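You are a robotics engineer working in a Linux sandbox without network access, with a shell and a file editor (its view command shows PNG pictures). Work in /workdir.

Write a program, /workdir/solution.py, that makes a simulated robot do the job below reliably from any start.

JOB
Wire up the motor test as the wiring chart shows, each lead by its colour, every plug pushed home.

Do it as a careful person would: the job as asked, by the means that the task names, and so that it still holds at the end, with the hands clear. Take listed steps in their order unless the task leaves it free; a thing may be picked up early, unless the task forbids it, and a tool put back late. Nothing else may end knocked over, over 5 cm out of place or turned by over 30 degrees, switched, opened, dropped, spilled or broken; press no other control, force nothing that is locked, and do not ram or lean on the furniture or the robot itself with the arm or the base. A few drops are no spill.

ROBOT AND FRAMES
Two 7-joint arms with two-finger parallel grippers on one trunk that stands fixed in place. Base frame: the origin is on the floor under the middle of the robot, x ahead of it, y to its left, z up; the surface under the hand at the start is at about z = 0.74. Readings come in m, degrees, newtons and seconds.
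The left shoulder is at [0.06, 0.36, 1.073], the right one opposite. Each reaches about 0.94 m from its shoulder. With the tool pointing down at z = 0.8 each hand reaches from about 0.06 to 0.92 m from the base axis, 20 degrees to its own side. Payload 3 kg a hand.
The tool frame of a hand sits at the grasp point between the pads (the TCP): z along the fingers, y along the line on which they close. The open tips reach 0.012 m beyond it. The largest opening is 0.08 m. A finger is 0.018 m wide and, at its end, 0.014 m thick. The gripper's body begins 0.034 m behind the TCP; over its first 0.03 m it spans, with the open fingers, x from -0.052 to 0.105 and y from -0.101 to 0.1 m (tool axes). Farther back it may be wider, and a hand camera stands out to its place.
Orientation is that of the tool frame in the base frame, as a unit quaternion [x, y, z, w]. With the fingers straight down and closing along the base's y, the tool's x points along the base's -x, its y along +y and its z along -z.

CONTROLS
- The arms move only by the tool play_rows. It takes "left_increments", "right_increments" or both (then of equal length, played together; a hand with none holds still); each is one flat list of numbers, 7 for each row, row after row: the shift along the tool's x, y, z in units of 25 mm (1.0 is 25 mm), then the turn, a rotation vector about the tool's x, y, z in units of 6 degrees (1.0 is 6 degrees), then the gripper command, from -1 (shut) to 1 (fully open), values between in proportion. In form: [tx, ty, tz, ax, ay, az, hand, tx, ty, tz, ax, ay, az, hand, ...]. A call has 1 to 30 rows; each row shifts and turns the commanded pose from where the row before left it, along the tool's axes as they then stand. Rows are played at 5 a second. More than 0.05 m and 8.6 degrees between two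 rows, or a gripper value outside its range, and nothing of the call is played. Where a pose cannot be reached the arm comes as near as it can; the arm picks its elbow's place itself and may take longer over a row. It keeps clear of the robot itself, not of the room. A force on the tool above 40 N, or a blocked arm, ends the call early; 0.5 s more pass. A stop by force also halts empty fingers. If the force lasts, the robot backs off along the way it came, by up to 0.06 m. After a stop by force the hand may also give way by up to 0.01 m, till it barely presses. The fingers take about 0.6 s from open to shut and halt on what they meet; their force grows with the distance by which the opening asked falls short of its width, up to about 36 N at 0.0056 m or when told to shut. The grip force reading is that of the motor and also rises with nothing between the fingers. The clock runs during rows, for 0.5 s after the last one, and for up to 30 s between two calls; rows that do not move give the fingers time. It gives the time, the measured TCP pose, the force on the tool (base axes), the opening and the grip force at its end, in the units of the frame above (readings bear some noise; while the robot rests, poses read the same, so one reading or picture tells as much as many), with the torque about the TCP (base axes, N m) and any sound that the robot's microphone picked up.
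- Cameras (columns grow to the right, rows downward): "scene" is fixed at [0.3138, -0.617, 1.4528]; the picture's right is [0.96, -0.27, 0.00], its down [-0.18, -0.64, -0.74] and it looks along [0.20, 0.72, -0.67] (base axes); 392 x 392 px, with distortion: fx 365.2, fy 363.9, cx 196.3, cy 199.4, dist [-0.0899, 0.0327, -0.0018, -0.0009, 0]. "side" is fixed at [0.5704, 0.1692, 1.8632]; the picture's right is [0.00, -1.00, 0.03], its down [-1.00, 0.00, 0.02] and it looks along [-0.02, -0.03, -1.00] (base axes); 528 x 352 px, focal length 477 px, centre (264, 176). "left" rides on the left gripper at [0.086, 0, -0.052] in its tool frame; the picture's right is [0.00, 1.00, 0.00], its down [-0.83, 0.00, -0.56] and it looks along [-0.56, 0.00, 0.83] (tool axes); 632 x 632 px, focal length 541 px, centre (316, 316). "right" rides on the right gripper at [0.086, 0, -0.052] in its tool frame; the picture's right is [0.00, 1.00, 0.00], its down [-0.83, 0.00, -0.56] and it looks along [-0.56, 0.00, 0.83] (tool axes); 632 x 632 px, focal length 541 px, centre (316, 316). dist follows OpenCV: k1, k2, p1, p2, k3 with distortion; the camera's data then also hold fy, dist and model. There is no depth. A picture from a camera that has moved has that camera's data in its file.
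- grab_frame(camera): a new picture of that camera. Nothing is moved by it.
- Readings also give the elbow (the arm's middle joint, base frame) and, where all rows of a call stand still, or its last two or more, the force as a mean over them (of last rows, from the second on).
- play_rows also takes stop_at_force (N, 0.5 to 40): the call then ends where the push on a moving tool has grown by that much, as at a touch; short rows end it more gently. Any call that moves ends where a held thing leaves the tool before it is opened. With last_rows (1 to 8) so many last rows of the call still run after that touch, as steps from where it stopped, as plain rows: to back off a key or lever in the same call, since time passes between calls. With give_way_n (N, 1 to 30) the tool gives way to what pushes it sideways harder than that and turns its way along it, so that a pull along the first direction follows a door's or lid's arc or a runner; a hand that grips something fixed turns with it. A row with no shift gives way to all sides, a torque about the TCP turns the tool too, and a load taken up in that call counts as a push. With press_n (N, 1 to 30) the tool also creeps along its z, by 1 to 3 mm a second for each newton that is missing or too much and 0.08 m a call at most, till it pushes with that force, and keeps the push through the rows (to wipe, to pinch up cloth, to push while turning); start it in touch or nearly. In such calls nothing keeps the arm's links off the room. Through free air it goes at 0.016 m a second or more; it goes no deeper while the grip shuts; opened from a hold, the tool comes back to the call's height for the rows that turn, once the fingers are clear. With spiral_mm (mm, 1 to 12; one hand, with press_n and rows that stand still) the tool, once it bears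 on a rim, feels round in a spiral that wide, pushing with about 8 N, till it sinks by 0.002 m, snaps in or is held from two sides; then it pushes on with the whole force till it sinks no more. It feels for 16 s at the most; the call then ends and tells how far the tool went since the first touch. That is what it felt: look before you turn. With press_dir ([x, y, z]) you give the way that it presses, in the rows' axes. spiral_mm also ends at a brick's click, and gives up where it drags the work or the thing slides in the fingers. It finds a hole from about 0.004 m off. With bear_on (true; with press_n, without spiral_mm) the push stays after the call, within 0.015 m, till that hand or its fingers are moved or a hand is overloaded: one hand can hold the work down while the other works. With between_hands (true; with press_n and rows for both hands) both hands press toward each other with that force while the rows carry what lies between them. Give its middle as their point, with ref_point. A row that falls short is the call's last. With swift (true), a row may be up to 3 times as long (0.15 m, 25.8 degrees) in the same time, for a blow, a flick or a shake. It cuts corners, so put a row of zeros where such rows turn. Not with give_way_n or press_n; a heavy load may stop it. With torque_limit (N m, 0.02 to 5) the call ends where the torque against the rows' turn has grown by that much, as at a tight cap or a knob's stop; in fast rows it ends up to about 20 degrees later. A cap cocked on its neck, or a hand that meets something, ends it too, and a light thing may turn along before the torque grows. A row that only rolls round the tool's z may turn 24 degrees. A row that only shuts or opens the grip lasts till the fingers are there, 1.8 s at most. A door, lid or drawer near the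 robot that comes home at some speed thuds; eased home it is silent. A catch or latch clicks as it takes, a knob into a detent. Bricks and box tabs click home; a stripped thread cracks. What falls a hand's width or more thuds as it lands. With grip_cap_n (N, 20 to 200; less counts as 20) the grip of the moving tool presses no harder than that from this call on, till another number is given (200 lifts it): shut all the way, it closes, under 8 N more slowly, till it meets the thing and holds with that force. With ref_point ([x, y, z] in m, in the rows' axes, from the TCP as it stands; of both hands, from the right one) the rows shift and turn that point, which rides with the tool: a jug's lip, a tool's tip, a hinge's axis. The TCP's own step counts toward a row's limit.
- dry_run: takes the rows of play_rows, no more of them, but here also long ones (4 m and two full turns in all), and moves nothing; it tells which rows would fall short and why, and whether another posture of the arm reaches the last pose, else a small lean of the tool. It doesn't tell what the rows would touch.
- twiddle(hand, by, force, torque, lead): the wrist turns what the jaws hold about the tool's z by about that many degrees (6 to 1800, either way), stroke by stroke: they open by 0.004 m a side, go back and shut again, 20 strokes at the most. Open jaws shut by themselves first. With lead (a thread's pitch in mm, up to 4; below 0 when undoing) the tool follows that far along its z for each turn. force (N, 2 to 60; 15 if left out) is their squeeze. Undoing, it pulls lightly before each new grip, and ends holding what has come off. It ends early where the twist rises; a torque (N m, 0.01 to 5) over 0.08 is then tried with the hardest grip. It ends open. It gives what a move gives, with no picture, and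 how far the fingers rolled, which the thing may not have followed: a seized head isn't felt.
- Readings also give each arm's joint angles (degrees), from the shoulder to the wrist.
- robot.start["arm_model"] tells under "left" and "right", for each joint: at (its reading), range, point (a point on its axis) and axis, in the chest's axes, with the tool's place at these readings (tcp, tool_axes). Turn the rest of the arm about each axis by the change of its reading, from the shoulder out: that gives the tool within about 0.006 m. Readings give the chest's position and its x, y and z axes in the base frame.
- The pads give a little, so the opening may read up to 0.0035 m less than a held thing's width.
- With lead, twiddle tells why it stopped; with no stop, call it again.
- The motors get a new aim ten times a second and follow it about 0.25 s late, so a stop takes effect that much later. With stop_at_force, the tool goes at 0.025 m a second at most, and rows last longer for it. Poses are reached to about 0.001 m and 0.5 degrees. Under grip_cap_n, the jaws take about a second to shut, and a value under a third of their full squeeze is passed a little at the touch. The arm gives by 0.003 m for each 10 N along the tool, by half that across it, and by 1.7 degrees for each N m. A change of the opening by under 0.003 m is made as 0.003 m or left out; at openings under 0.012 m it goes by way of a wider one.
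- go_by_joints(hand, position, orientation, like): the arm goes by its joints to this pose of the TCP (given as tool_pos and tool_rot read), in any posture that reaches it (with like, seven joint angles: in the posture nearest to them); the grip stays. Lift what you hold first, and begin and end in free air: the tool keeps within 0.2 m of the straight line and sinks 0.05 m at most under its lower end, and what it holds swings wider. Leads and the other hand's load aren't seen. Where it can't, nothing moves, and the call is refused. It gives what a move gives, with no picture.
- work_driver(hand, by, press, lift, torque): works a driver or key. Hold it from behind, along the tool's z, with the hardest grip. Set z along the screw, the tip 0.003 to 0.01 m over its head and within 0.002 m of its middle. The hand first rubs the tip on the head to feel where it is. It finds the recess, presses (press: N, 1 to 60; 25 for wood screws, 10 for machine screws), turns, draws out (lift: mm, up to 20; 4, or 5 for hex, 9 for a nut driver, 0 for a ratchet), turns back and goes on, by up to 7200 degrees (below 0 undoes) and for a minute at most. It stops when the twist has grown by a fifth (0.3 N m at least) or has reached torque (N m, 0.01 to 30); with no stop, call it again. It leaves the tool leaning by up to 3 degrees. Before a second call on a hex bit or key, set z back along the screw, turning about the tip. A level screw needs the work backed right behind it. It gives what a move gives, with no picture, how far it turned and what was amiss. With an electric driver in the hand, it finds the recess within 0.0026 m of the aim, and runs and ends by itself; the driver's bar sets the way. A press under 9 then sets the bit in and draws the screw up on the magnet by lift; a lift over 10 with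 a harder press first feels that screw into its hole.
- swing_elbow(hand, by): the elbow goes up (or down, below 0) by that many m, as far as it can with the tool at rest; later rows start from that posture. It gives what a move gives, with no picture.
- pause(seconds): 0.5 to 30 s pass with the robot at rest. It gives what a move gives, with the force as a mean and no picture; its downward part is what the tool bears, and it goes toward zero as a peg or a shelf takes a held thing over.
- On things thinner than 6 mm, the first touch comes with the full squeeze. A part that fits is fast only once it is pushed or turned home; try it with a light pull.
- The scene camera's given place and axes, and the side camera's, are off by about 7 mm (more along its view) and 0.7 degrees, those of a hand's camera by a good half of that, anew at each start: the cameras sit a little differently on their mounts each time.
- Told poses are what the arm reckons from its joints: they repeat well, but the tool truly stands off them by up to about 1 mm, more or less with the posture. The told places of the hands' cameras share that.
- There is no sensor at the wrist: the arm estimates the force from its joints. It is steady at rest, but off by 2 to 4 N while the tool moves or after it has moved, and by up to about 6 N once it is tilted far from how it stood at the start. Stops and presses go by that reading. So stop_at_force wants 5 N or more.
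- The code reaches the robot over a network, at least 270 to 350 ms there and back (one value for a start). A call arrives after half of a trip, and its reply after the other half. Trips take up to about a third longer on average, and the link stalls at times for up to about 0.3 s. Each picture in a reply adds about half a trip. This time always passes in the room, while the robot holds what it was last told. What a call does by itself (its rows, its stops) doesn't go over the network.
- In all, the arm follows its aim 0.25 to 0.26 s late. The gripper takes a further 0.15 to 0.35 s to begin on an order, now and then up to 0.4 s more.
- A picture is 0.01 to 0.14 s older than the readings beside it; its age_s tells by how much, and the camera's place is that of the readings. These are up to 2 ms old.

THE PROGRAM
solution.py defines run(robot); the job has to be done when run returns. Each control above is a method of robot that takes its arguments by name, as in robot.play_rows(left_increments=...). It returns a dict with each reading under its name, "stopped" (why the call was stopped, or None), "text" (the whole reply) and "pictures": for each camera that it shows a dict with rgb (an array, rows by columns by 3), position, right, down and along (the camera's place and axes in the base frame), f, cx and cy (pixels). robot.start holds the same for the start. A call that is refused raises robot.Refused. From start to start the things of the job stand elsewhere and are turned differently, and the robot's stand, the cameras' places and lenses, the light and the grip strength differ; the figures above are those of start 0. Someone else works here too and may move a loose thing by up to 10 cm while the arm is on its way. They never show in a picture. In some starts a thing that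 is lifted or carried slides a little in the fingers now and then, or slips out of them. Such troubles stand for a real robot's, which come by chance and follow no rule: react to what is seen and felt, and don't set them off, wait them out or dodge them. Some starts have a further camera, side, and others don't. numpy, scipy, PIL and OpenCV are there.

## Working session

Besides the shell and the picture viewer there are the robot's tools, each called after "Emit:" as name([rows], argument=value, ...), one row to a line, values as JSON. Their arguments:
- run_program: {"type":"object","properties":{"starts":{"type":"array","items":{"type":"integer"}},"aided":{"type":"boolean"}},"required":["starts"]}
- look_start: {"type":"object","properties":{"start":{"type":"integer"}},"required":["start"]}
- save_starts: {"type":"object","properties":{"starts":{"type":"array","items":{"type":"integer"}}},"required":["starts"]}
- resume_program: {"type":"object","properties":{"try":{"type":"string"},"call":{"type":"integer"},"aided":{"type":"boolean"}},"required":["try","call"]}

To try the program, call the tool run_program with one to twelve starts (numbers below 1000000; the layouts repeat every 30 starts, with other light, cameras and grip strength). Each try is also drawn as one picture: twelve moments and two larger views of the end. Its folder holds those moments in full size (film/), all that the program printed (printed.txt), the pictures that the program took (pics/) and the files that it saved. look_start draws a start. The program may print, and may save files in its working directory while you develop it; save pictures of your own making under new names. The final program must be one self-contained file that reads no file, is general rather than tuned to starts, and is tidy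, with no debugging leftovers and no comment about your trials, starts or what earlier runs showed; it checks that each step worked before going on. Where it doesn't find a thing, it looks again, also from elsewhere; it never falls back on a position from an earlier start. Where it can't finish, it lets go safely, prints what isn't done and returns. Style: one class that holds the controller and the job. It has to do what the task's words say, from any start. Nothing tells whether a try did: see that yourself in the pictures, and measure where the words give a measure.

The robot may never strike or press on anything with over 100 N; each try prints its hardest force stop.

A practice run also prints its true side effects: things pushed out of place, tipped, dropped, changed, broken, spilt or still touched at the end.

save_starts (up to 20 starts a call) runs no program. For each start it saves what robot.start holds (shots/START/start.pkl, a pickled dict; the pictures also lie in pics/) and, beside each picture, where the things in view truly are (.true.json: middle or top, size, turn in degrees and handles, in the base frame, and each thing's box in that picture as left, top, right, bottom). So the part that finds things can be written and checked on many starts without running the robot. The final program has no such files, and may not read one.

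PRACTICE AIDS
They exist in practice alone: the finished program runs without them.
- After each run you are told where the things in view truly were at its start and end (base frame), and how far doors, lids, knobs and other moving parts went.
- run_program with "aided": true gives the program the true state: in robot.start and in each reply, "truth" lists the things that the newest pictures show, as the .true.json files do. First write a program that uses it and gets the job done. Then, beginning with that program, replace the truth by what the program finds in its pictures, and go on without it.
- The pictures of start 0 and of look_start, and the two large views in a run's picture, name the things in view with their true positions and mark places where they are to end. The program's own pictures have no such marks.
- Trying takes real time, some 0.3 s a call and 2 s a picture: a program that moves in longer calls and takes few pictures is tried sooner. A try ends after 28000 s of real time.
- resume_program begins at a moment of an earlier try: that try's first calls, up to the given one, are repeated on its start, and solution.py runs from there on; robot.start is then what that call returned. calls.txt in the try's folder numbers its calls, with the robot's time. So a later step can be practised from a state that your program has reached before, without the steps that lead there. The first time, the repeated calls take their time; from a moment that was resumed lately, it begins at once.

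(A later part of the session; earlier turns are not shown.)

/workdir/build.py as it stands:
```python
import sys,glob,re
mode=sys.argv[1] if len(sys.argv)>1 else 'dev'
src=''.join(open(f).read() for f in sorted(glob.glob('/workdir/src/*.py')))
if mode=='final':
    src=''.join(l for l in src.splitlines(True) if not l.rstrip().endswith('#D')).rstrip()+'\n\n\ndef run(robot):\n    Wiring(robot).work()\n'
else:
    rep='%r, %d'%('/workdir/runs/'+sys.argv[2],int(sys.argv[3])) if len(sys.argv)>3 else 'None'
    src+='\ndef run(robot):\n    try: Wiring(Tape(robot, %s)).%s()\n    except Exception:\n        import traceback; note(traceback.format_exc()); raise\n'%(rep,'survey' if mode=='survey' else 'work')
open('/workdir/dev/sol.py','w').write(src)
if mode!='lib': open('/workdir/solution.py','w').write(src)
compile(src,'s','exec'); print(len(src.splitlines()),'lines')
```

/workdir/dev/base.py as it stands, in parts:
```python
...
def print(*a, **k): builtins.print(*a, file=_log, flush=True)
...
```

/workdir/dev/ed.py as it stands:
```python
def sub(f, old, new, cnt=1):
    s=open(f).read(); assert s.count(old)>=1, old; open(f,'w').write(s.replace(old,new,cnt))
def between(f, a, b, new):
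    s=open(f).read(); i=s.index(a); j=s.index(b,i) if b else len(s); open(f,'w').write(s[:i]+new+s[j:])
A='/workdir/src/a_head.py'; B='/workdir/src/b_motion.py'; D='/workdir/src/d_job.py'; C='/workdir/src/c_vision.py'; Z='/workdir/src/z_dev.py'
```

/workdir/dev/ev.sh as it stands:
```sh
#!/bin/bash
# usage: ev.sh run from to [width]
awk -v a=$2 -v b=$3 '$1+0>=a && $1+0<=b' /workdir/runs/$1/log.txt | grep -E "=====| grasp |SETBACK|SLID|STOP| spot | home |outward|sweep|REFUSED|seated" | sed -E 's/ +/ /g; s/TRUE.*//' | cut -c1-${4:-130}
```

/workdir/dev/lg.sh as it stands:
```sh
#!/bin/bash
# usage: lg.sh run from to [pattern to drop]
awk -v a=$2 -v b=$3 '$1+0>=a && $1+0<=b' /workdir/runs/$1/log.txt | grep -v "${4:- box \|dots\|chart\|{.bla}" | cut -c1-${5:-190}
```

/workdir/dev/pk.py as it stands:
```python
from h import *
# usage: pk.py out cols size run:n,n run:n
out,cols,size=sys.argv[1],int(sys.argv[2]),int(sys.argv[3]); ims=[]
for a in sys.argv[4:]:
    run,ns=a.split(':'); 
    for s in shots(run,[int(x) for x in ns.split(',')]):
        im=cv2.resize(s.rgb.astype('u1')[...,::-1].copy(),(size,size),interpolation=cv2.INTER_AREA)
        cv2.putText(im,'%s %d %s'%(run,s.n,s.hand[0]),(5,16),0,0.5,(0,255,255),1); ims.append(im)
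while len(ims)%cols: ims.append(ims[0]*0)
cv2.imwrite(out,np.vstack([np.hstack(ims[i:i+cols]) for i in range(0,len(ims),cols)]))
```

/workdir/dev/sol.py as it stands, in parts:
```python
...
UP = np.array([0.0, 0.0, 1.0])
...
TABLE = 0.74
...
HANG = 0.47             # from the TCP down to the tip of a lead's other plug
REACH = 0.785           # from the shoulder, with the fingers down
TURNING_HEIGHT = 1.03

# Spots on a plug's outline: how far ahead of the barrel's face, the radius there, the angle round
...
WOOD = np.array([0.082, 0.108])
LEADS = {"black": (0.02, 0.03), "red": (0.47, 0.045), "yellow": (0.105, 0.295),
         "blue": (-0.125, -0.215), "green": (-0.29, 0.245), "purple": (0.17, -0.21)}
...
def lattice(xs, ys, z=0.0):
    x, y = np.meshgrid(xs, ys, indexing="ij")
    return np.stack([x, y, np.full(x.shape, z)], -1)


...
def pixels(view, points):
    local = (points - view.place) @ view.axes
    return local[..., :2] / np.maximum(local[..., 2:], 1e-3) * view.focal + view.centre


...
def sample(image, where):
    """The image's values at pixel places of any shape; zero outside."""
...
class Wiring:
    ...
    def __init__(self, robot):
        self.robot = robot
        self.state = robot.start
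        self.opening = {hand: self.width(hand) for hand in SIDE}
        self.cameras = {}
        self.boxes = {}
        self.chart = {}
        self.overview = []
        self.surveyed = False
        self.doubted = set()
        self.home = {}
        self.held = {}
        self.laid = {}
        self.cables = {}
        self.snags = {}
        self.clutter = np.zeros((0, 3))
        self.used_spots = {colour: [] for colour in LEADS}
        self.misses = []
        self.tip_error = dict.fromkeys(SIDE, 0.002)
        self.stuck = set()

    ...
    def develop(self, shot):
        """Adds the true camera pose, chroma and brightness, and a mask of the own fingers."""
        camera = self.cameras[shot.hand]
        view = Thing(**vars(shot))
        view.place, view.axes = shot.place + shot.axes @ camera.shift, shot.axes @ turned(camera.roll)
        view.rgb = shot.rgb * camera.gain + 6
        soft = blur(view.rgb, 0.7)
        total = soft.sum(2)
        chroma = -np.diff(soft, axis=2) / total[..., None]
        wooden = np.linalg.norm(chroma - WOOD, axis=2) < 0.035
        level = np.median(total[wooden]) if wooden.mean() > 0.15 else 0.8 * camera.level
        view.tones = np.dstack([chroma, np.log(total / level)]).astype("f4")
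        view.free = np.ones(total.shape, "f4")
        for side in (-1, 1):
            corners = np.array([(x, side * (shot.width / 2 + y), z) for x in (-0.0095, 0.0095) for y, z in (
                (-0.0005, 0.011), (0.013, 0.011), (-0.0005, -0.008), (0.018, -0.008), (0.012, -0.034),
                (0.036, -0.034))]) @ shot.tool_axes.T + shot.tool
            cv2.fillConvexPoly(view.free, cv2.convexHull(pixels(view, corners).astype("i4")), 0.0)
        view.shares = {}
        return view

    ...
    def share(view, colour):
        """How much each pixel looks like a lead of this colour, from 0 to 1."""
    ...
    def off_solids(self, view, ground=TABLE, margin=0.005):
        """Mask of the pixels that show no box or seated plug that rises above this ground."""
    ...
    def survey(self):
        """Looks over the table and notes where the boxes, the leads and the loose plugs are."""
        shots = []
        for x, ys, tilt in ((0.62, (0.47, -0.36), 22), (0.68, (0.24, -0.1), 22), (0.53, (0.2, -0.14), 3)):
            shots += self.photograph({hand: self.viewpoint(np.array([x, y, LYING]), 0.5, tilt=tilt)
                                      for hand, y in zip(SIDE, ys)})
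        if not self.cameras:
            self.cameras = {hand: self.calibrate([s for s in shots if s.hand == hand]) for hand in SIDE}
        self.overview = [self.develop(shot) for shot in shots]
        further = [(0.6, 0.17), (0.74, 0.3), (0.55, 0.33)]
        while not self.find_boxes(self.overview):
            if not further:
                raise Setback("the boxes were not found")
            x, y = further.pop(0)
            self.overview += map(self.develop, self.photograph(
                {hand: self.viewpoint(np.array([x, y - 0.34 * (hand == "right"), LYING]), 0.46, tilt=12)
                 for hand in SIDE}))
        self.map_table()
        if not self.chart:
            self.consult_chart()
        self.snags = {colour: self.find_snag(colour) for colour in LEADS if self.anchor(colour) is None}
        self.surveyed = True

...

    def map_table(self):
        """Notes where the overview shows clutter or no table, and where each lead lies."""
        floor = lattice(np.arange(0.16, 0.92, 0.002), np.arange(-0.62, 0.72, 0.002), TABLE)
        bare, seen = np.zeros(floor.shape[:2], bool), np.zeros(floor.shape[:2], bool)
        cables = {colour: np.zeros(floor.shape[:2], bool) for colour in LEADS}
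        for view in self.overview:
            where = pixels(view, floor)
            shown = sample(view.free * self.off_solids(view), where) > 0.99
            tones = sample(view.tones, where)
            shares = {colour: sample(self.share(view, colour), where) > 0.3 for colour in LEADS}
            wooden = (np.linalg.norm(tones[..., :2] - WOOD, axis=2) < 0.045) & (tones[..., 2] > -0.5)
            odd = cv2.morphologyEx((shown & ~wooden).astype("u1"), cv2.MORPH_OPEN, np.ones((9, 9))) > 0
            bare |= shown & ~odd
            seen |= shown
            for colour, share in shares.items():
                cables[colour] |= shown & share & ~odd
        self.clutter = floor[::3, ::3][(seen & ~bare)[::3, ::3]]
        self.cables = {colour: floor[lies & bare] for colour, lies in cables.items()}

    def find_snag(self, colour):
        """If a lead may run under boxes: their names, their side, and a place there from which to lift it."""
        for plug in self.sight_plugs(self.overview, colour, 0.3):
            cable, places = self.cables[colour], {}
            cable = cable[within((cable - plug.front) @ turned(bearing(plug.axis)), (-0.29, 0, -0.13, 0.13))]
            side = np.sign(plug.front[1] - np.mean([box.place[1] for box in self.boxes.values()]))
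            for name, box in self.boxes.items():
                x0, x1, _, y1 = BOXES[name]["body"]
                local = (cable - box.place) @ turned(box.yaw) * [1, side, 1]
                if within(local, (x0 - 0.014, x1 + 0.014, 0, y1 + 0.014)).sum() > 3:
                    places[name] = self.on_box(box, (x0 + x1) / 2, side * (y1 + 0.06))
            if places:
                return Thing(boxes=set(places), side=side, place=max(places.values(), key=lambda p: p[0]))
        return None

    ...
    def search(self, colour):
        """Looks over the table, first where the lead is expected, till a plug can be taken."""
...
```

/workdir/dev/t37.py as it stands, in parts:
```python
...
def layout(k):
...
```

View /workdir/v/a.png

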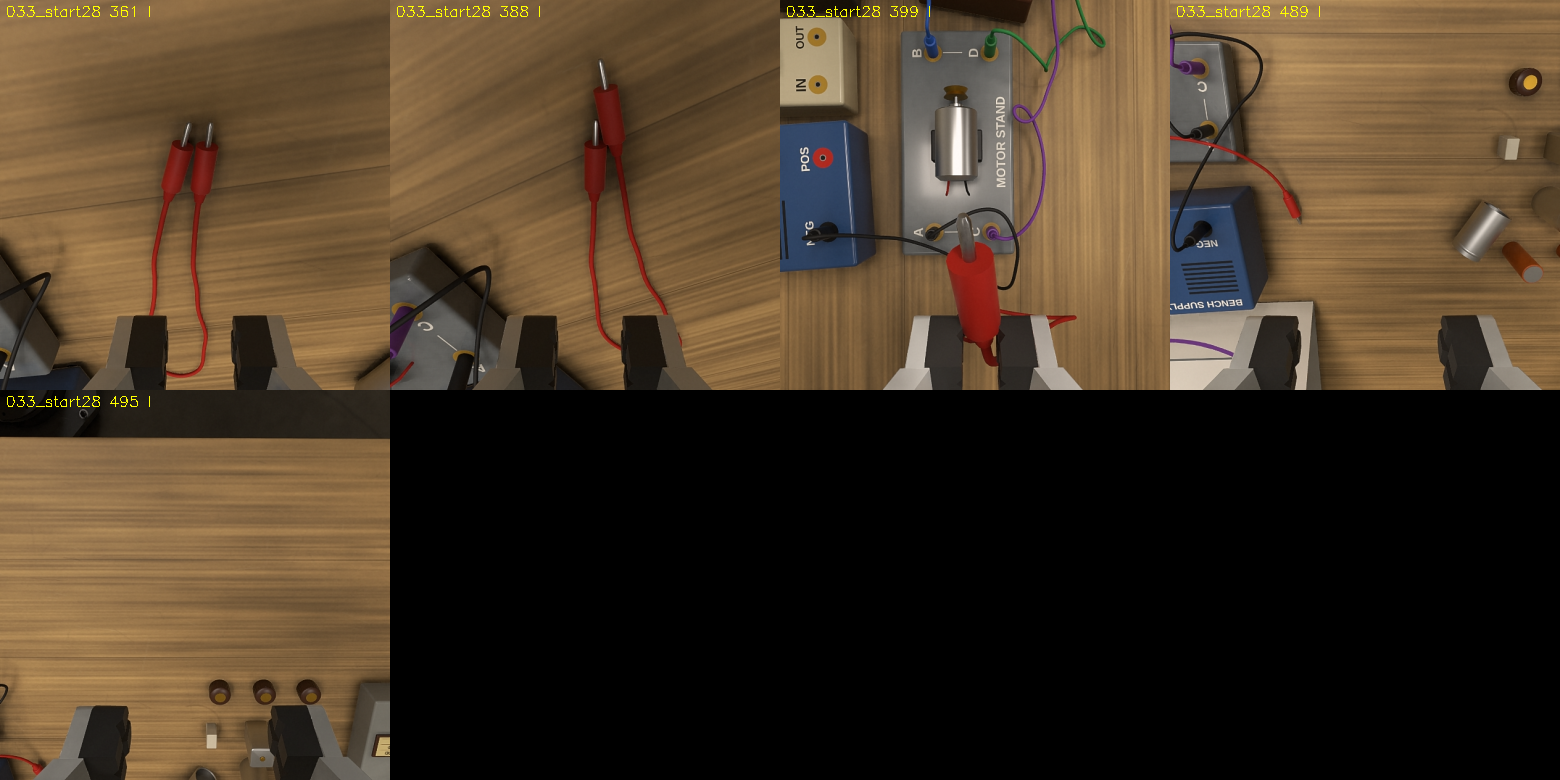

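```bash
cd /workdir; dev/ev.sh 033_start14 0 2000 140 | head -40; python3 - <<'E'
import re,glob
for f in sorted(glob.glob('/workdir/runs/03*_start*/log.txt')):
    L=open(f).read().split('\n')
    for i,l in enumerate(L):
        m=re.search(r'grasp (\w+) (\w+) \[.*?\] \[\s*(\S+)\s+(\S+).*?score \S+ \[.*?\] (-?\d+)',l)
        if m:
            sk=(float(m[3])-float(m[5])+90)%180-90
            if abs(sk)>30: print(f[14:25],l[:8],m[1],round(sk),[x[8:].strip()[:60] for x in L[i:i+8] if 'fingers' in x or 'STOP' in x][:1])
E
```

```text
 12 29 ===== green ['stand D', 'voltmeter POS']
 14 42 grasp green left [0.6066 0.241 0.7551] [-9. 0. 0.] 0 cost 8.6 score 0.91 [0.6066 0.241 0.7459] 171 
 18 50 outward {'supply'} 9 [0.714 0.254 0.811] 0.85
 21 58 spot [0.36 0.14 0.746] cost 0.0 room 0.148 apart 0.232 anchor 0.246
 23 61 spot [ 0.38 -0.08 0.746] cost 0.1 room 0.120 apart 0.113 anchor 0.221
 39 89 ===== green ['stand D', 'voltmeter POS']
 46 121 grasp green right [ 0.4563 -0.1692 0.7552] [158. -3. 0.] RUNUP -0.045 cost 13.6 score 0.34 [ 0.4564 -0.1688 0.746 ] -22 
 51 132 SETBACK the fingers did not close on the green plug alone 
 52 134 ===== green ['stand D', 'voltmeter POS']
 91 230 SETBACK the green plug did not stay in sight 
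 91 230 ===== green ['stand D', 'voltmeter POS']
128 320 SETBACK the green plug did not stay in sight 
143 348 ===== green ['stand D', 'voltmeter POS']
182 455 SETBACK the green plug did not stay in sight 
182 455 ===== green ['stand D', 'voltmeter POS']
219 544 SETBACK the green plug did not stay in sight 
219 544 ===== purple ['stand C', 'voltmeter NEG']
221 550 grasp purple right [ 0.4578 -0.3972 0.7552] [-26. 0. 0.] 0 cost 1.3 score 0.90 [ 0.4578 -0.3972 0.746 ] 154 
228 566 spot [ 0.4 -0.34 0.746] cost 0.0 room 0.162 apart 0.060 anchor 0.241
250 610 home voltmeter NEG True [ 0.7 0.3 13.7] tip_error 1.8
252 614 ===== purple ['stand C']
258 626 grasp purple right [ 0.4247 -0.3714 0.7551] [74. 0. 0.] 0 cost 1.5 score 0.85 [ 0.4247 -0.3714 0.7459] -106 
286 682 home stand C True [ 0.3 -0.1 13.5] tip_error 1.4
288 685 ===== black ['supply NEG', 'stand A']
291 694 grasp black right [ 0.4516 -0.2303 0.755 ] [22. 0. 0.] RUNUP 0.06 cost 16.8 score 0.36 [ 0.4516 -0.2303 0.7458] -158 
296 706 outward {'voltmeter'} 9 [ 0.555 -0.2704 0.791 ] 0.85
299 713 spot [0.38 0.02 0.746] cost 0.1 room 0.123 apart 0.059 anchor 0.247
301 717 spot [ 0.38 -0.22 0.746] cost 0.0 room 0.116 apart 0.084 anchor 0.240
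318 747 ===== black ['supply NEG', 'stand A']
325 770 grasp black left [ 0.4233 -0.0832 0.7551] [-77. 0. 0.] 0 cost 2.8 score 0.67 [ 0.4233 -0.0832 0.7459] 103 
332 787 spot [0.4 0.28 0.746] cost 0.0 room 0.153 apart 0.088 anchor 0.236
354 833 home stand A True [ 0.4 0.2 14. ] tip_error 2.0
356 837 ===== black ['supply NEG']
362 849 grasp black left [0.4043 0.2706 0.7551] [-92. 0. 0.] 0 cost 2.1 score 0.73 [0.4043 0.2706 0.7459] 88 
390 906 home supply NEG True [ 0. -0.1 13.9] tip_error 2.0
392 910 ===== blue ['ammeter NEG', 'stand B']
395 917 grasp blue left [0.4471 0.4275 0.7551] [-27. 0. 0.] 0 cost 1.0 score 0.96 [0.4471 0.4275 0.7459] 153 
402 932 spot [ 0.34 -0.04 0.746] cost 0.0 room 0.159 apart 0.118 anchor 0.243
417 964 sweep [-0.342 -0.9397 0. ] 0.014 0.02143964098507367
419 970 STOP stopped in row 9 (left hand): the force on the tool changed by as much as was asked; the commanded pose now lies on the row's l
033_start20 155  360 black -48 ['STOP stopped in row 7 (left hand): the force on the tool cha']
033_start22  49  134 green -36 ['fingers left 0 0.0106 29.2']
033_start29  99  240 green 36 ['STOP stopped in row 15 (right hand): the force on the tool c']
033_start29 107  257 green 48 ['STOP stopped in row 15 (right hand): the force on the tool c']
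```

```bash
cd /workdir; dev/lg.sh 033_start14 52 75 'hindr\|swing\|box' 120 | sed -E 's/ err.*//; s/ +/ /g'; dev/lg.sh 033_start29 99 103 'hindr\|swing\|box' 220 | sed -E 's/ q \[.*//; s/ +/ /g';  dev/lg.sh 033_start20 155 166 'hindr\|swing\|box' 220 | sed -E 's/ q \[.*//; s/ +/ /g'; cd dev; python3 pk.py ../v/a.png 3 440 033_start29:99,107,116 033_start20:155 033_start14:46,291
```

```text
 52 134 move right [ 0.4564 -0.1686 0.95 ] [158. -3. -0.]
 52 134 ===== green ['stand D', 'voltmeter POS']
 53 135 move right [ 0.4557 -0.1697 0.97 ] [158. -3. 0.]
 55 141 move right [ 0.3582 -0.08 1.0511] [ 0. 0. 15.]
 58 149 move right [ 0.4803 -0.2015 0.8552] [178. 0. 0.]
 60 152 move right [ 0.4806 -0.2021 0.97 ] [178. 0. 0.]
 62 159 move right [ 0.3582 -0.08 1.0511] [ 0. 0. 15.]
 65 167 move right [ 0.4801 -0.2016 0.8552] [178. 0. 0.]
 67 170 move right [ 0.4798 -0.2009 0.97 ] [178. 0. 0.]
 69 177 move right [ 0.3582 -0.08 1.0511] [ 0. 0. 15.]
 72 185 move right [ 0.4799 -0.2016 0.8552] [178. 0. 0.]
 74 187 move right [ 0.4804 -0.2017 0.97 ] [177. -0. 0.]
 99 240 grasp green right [0.4564 0.112 0.755 ] [-43. 0. 0.] 0 cost 4.6 score 0.93 [0.4564 0.112 0.7458] 101 TRUE [([0.645, -0.103, 0.783], 11.0, 1), ([0.456, 0.116, 0.746], -79.0, 90)]
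100 243 move right [0.4564 0.112 0.825 ] [-43. 0. 0.] err [-0. 0.8 0.5] F [-1.5 -0.2 1.1] w 0.0364
101 247 STOP stopped in row 15 (right hand): the force on the tool changed by as much as was asked; the commanded pose now lies on the row's line, as far along as the tool got
101 247 move right [0.4564 0.112 0.755 ] [-43. 0. 0.] err [0.6 0.8 8.8] F [-0.7 -0.3 1.9] w 0.0364
102 248 STOP stopped in row 2 (right hand): the force on the tool changed by as much as was asked; the commanded pose now lies on the row's line, as far along as the tool got
102 248 move right [0.4564 0.112 0.755 ] [-43. 0. 0.] err [0.1 0.1 8.8] F [-0.9 -0.1 2.3] w 0.0361
102 248 SETBACK the fingers did not close on the green plug alone 
103 250 move right [0.4565 0.1121 0.95 ] [-43. 0. -0.] err [ 0.1 0.8 -0.1] F [-1.2 0.8 1.1] w 0.0364
103 250 ===== green ['voltmeter POS']
155 360 grasp black left [ 0.6298 -0.0896 0.7551] [-64. 0. 0.] 0 cost 17.0 score 0.54 [ 0.626 -0.0885 0.7459] 164 TRUE [([0.622, -0.088, 0.746], -196.0, 90), ([0.538, -0.13, 0.746], -210.0, 90)]
156 363 move left [ 0.6298 -0.0896 0.7901] [-64. 0. 0.] err [ 0.8 -0.9 -0.1] F [ 1. -2. 1.1] w 0.0433
157 365 STOP stopped in row 7 (left hand): the force on the tool changed by as much as was asked; the commanded pose now lies on the row's line, as far along as the tool got
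157 365 move left [ 0.6298 -0.0896 0.7551] [-64. 0. 0.] err [-0.2 0.7 0.3] F [ 1. -2.4 1.9] w 0.0433
158 367 fingers left 0 0.0106 25.3
159 369 move left [ 0.6298 -0.0896 0.8051] [-64. 0. 0.] err [-0.2 0.8 0.2] F [ 0.3 -1.7 1.2] w 0.0106
160 371 move left [ 0.6296 -0.0888 0.97 ] [-64. 0. 0.] err [ 0.1 0.1 -1.1] F [ 0.7 -1.2 -0.3] w 0.0106
162 378 move left [ 0.5219 -0.0039 1.32 ] [20. 0. 0.] err [ 0.7 -1. -0.4] F [ 1.1 -2.5 -0.7] w 0.0106
162 378 spot [0.42 0.24 0.746] cost 0.0 room 0.148 apart 0.142 anchor 0.240
163 381 move left [0.3726 0.2558 1.22 ] [20. 0. 0.] err [-0.6 0.3 -0.8] F [-0.1 -1.2 -0.3] w 0.0106
164 385 move left [0.55 0.2993 1.0288] [90. 0. 35.] err [-0.7 0.3 0.4] F [ 0. -0.2 0.7] w 0.0106
164 385 move right [0.55 0.0715 1.0875] [ 90. 0. -75.] err [-1.1 0.3 1. ] F [-3.5 2.6 3.8] w 0.0266
165 385 held score 4.12 sides 0.46 face 1.00 front [19.5 -0.6 9.6] slant 90.8 TRUE [[9.9, -0.7, 9.6, -96.0, 126]]
166 388 move right [0.5499 0.2628 1.0384] [ 90. 0. -74.] err [-0.2 -0.2 -1.5] F [-2.2 2.3 5.1] w 0.0266
```

View /workdir/v/a.png

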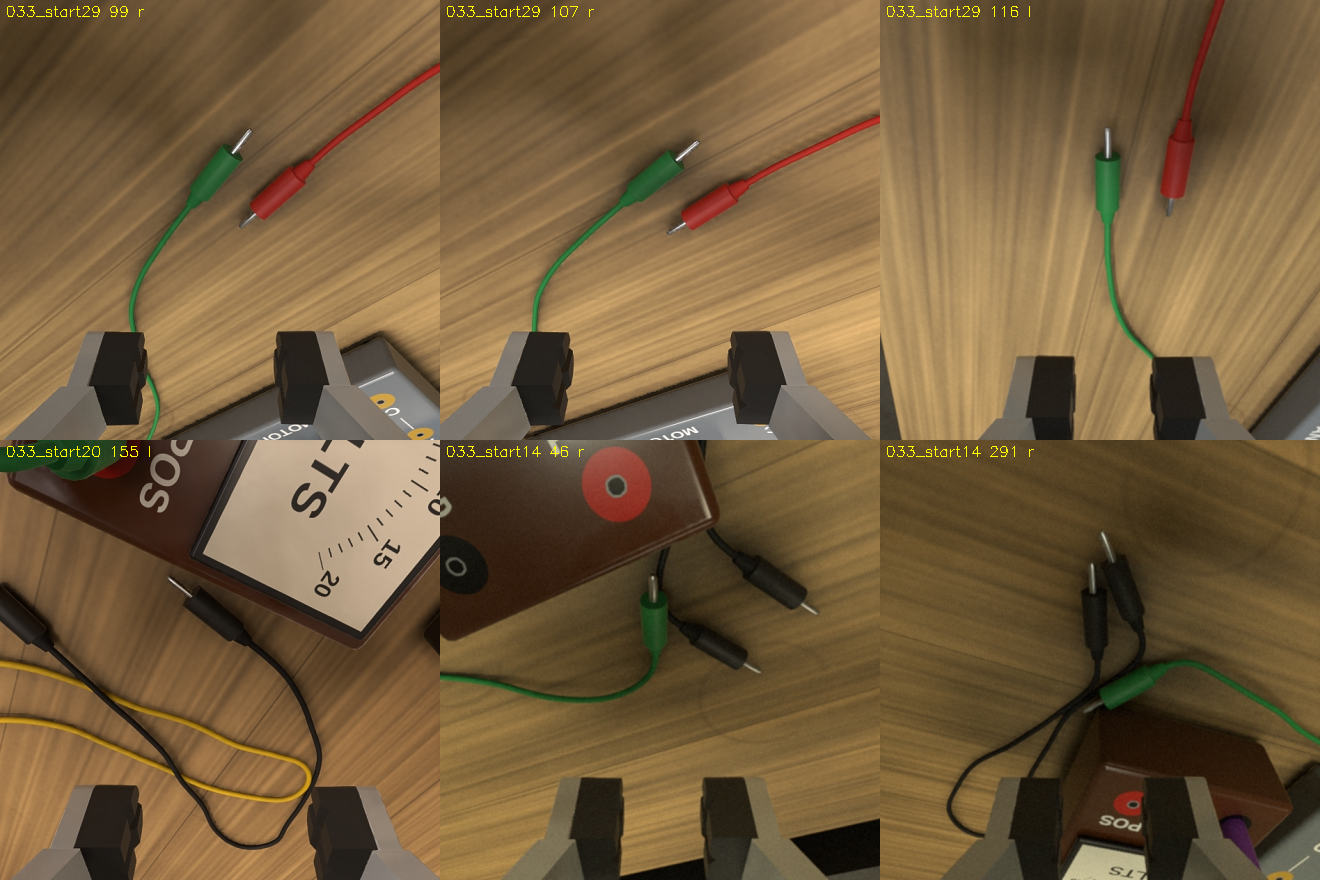

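```bash
cd /workdir; cp -r src src_033; cd dev; cat > e60.py <<'E'
from ed import *
sub(A,'''REACH = 0.785           # from the shoulder, with the fingers down
''','''REACH = 0.785           # from the shoulder, with the fingers down
WRIST = 0.21            # from the wrist to the TCP
''')
sub(B,'''        self.clutter = np.zeros((0, 3))
''','''        self.clutter = np.zeros((0, 3))
        self.tall = np.zeros((0, 3))
''')
sub(C,'''        view.shares = {}
''','''        view.shares, view.plugs = {}, {}
''')
sub(D,'''        for x, ys, tilt in ((0.62, (0.47, -0.36), 22), (0.68, (0.24, -0.1), 22), (0.53, (0.2, -0.14), 3)):
''','''        for x, ys, tilt in ((0.62, (0.47, -0.36), 22), (0.68, (0.24, -0.1), 22), (0.53, (0.2, -0.14), 3),
                            (0.41, (0.27, -0.2), 22)):
''')
between(D,'    def map_table(self):','    def find_snag(','''    def odd_places(self, view, plane):
        """Which places of a level grid a view shows, and where it shows something broad that is not wood."""
        where = pixels(view, plane)
        shown, tones = sample(view.free * self.off_solids(view), where) > 0.99, sample(view.tones, where)
        wooden = (np.linalg.norm(tones[..., :2] - WOOD, axis=2) < 0.045) & (tones[..., 2] > -0.5)
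        return shown, cv2.morphologyEx((shown & ~wooden).astype("u1"), cv2.MORPH_OPEN, np.ones((9, 9))) > 0

    def map_table(self):
        """Notes where the overview shows clutter or no table, what may be in a palm's way, and the leads."""
        floor = lattice(np.arange(0.12, 0.92, 0.002), np.arange(-0.62, 0.72, 0.002), TABLE)
        bare, seen, tall = np.zeros((3, *floor.shape[:2]), bool)
        cables = {colour: np.zeros(floor.shape[:2], bool) for colour in LEADS}
        for view in self.overview:
            shown, odd = self.odd_places(view, floor)
            bare |= shown & ~odd
            seen |= shown
            tall |= self.odd_places(view, floor + UP * 0.05)[1]
            for colour in LEADS:
                cables[colour] |= shown & ~odd & (sample(self.share(view, colour), pixels(view, floor)) > 0.3)
        self.clutter = floor[::3, ::3][(seen & ~bare)[::3, ::3]]
        self.tall = floor[::3, ::3][tall[::3, ::3]]
        self.cables = {colour: floor[lies & bare] for colour, lies in cables.items()}

''')
E
python3 e60.py; cd ..; python3 build.py lib; cd dev; cat > t52.py <<'E'
from t37 import *
ims=[]
for k in map(int,sys.argv[1:]):
    w=layout(k); w.map_table(); res=0.0025
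    G=lattice(np.arange(0.92,0.26,-res),np.arange(0.7,-0.55,-res),TABLE+0.05); m=0;c=1e-9
    for v in w.overview:
        wh=pixels(v,G); wt=sample(v.free,wh)[...,None]*np.exp(-((wh-v.centre)**2).sum(2,keepdims=True)/120**2).astype('f8')*1e20
        m=m+wt*sample(v.rgb,wh)*400/np.median(v.rgb.sum(2)); c=c+wt
    im=np.clip(m/c,0,255).astype('u1')[...,::-1].copy()
    px=lambda p:(int((0.7-p[1])/res),int((0.92-p[0])/res))
    for p in w.tall: cv2.circle(im,px(p),0,(255,0,255),1)
    for p in w.clutter: cv2.circle(im,tuple(np.add(px(p),1)),0,(255,255,0),1)
    cv2.putText(im,str(k),(5,30),0,1,(255,255,255),2); ims.append(im)
cv2.imwrite('../v/a.png',np.vstack([np.hstack(ims[i:i+3]) for i in range(0,len(ims),3)]))
E
python3 t52.py 0 1 4 9 12 17 20 22 24 27 28 29
```

```text
1662 lines
```

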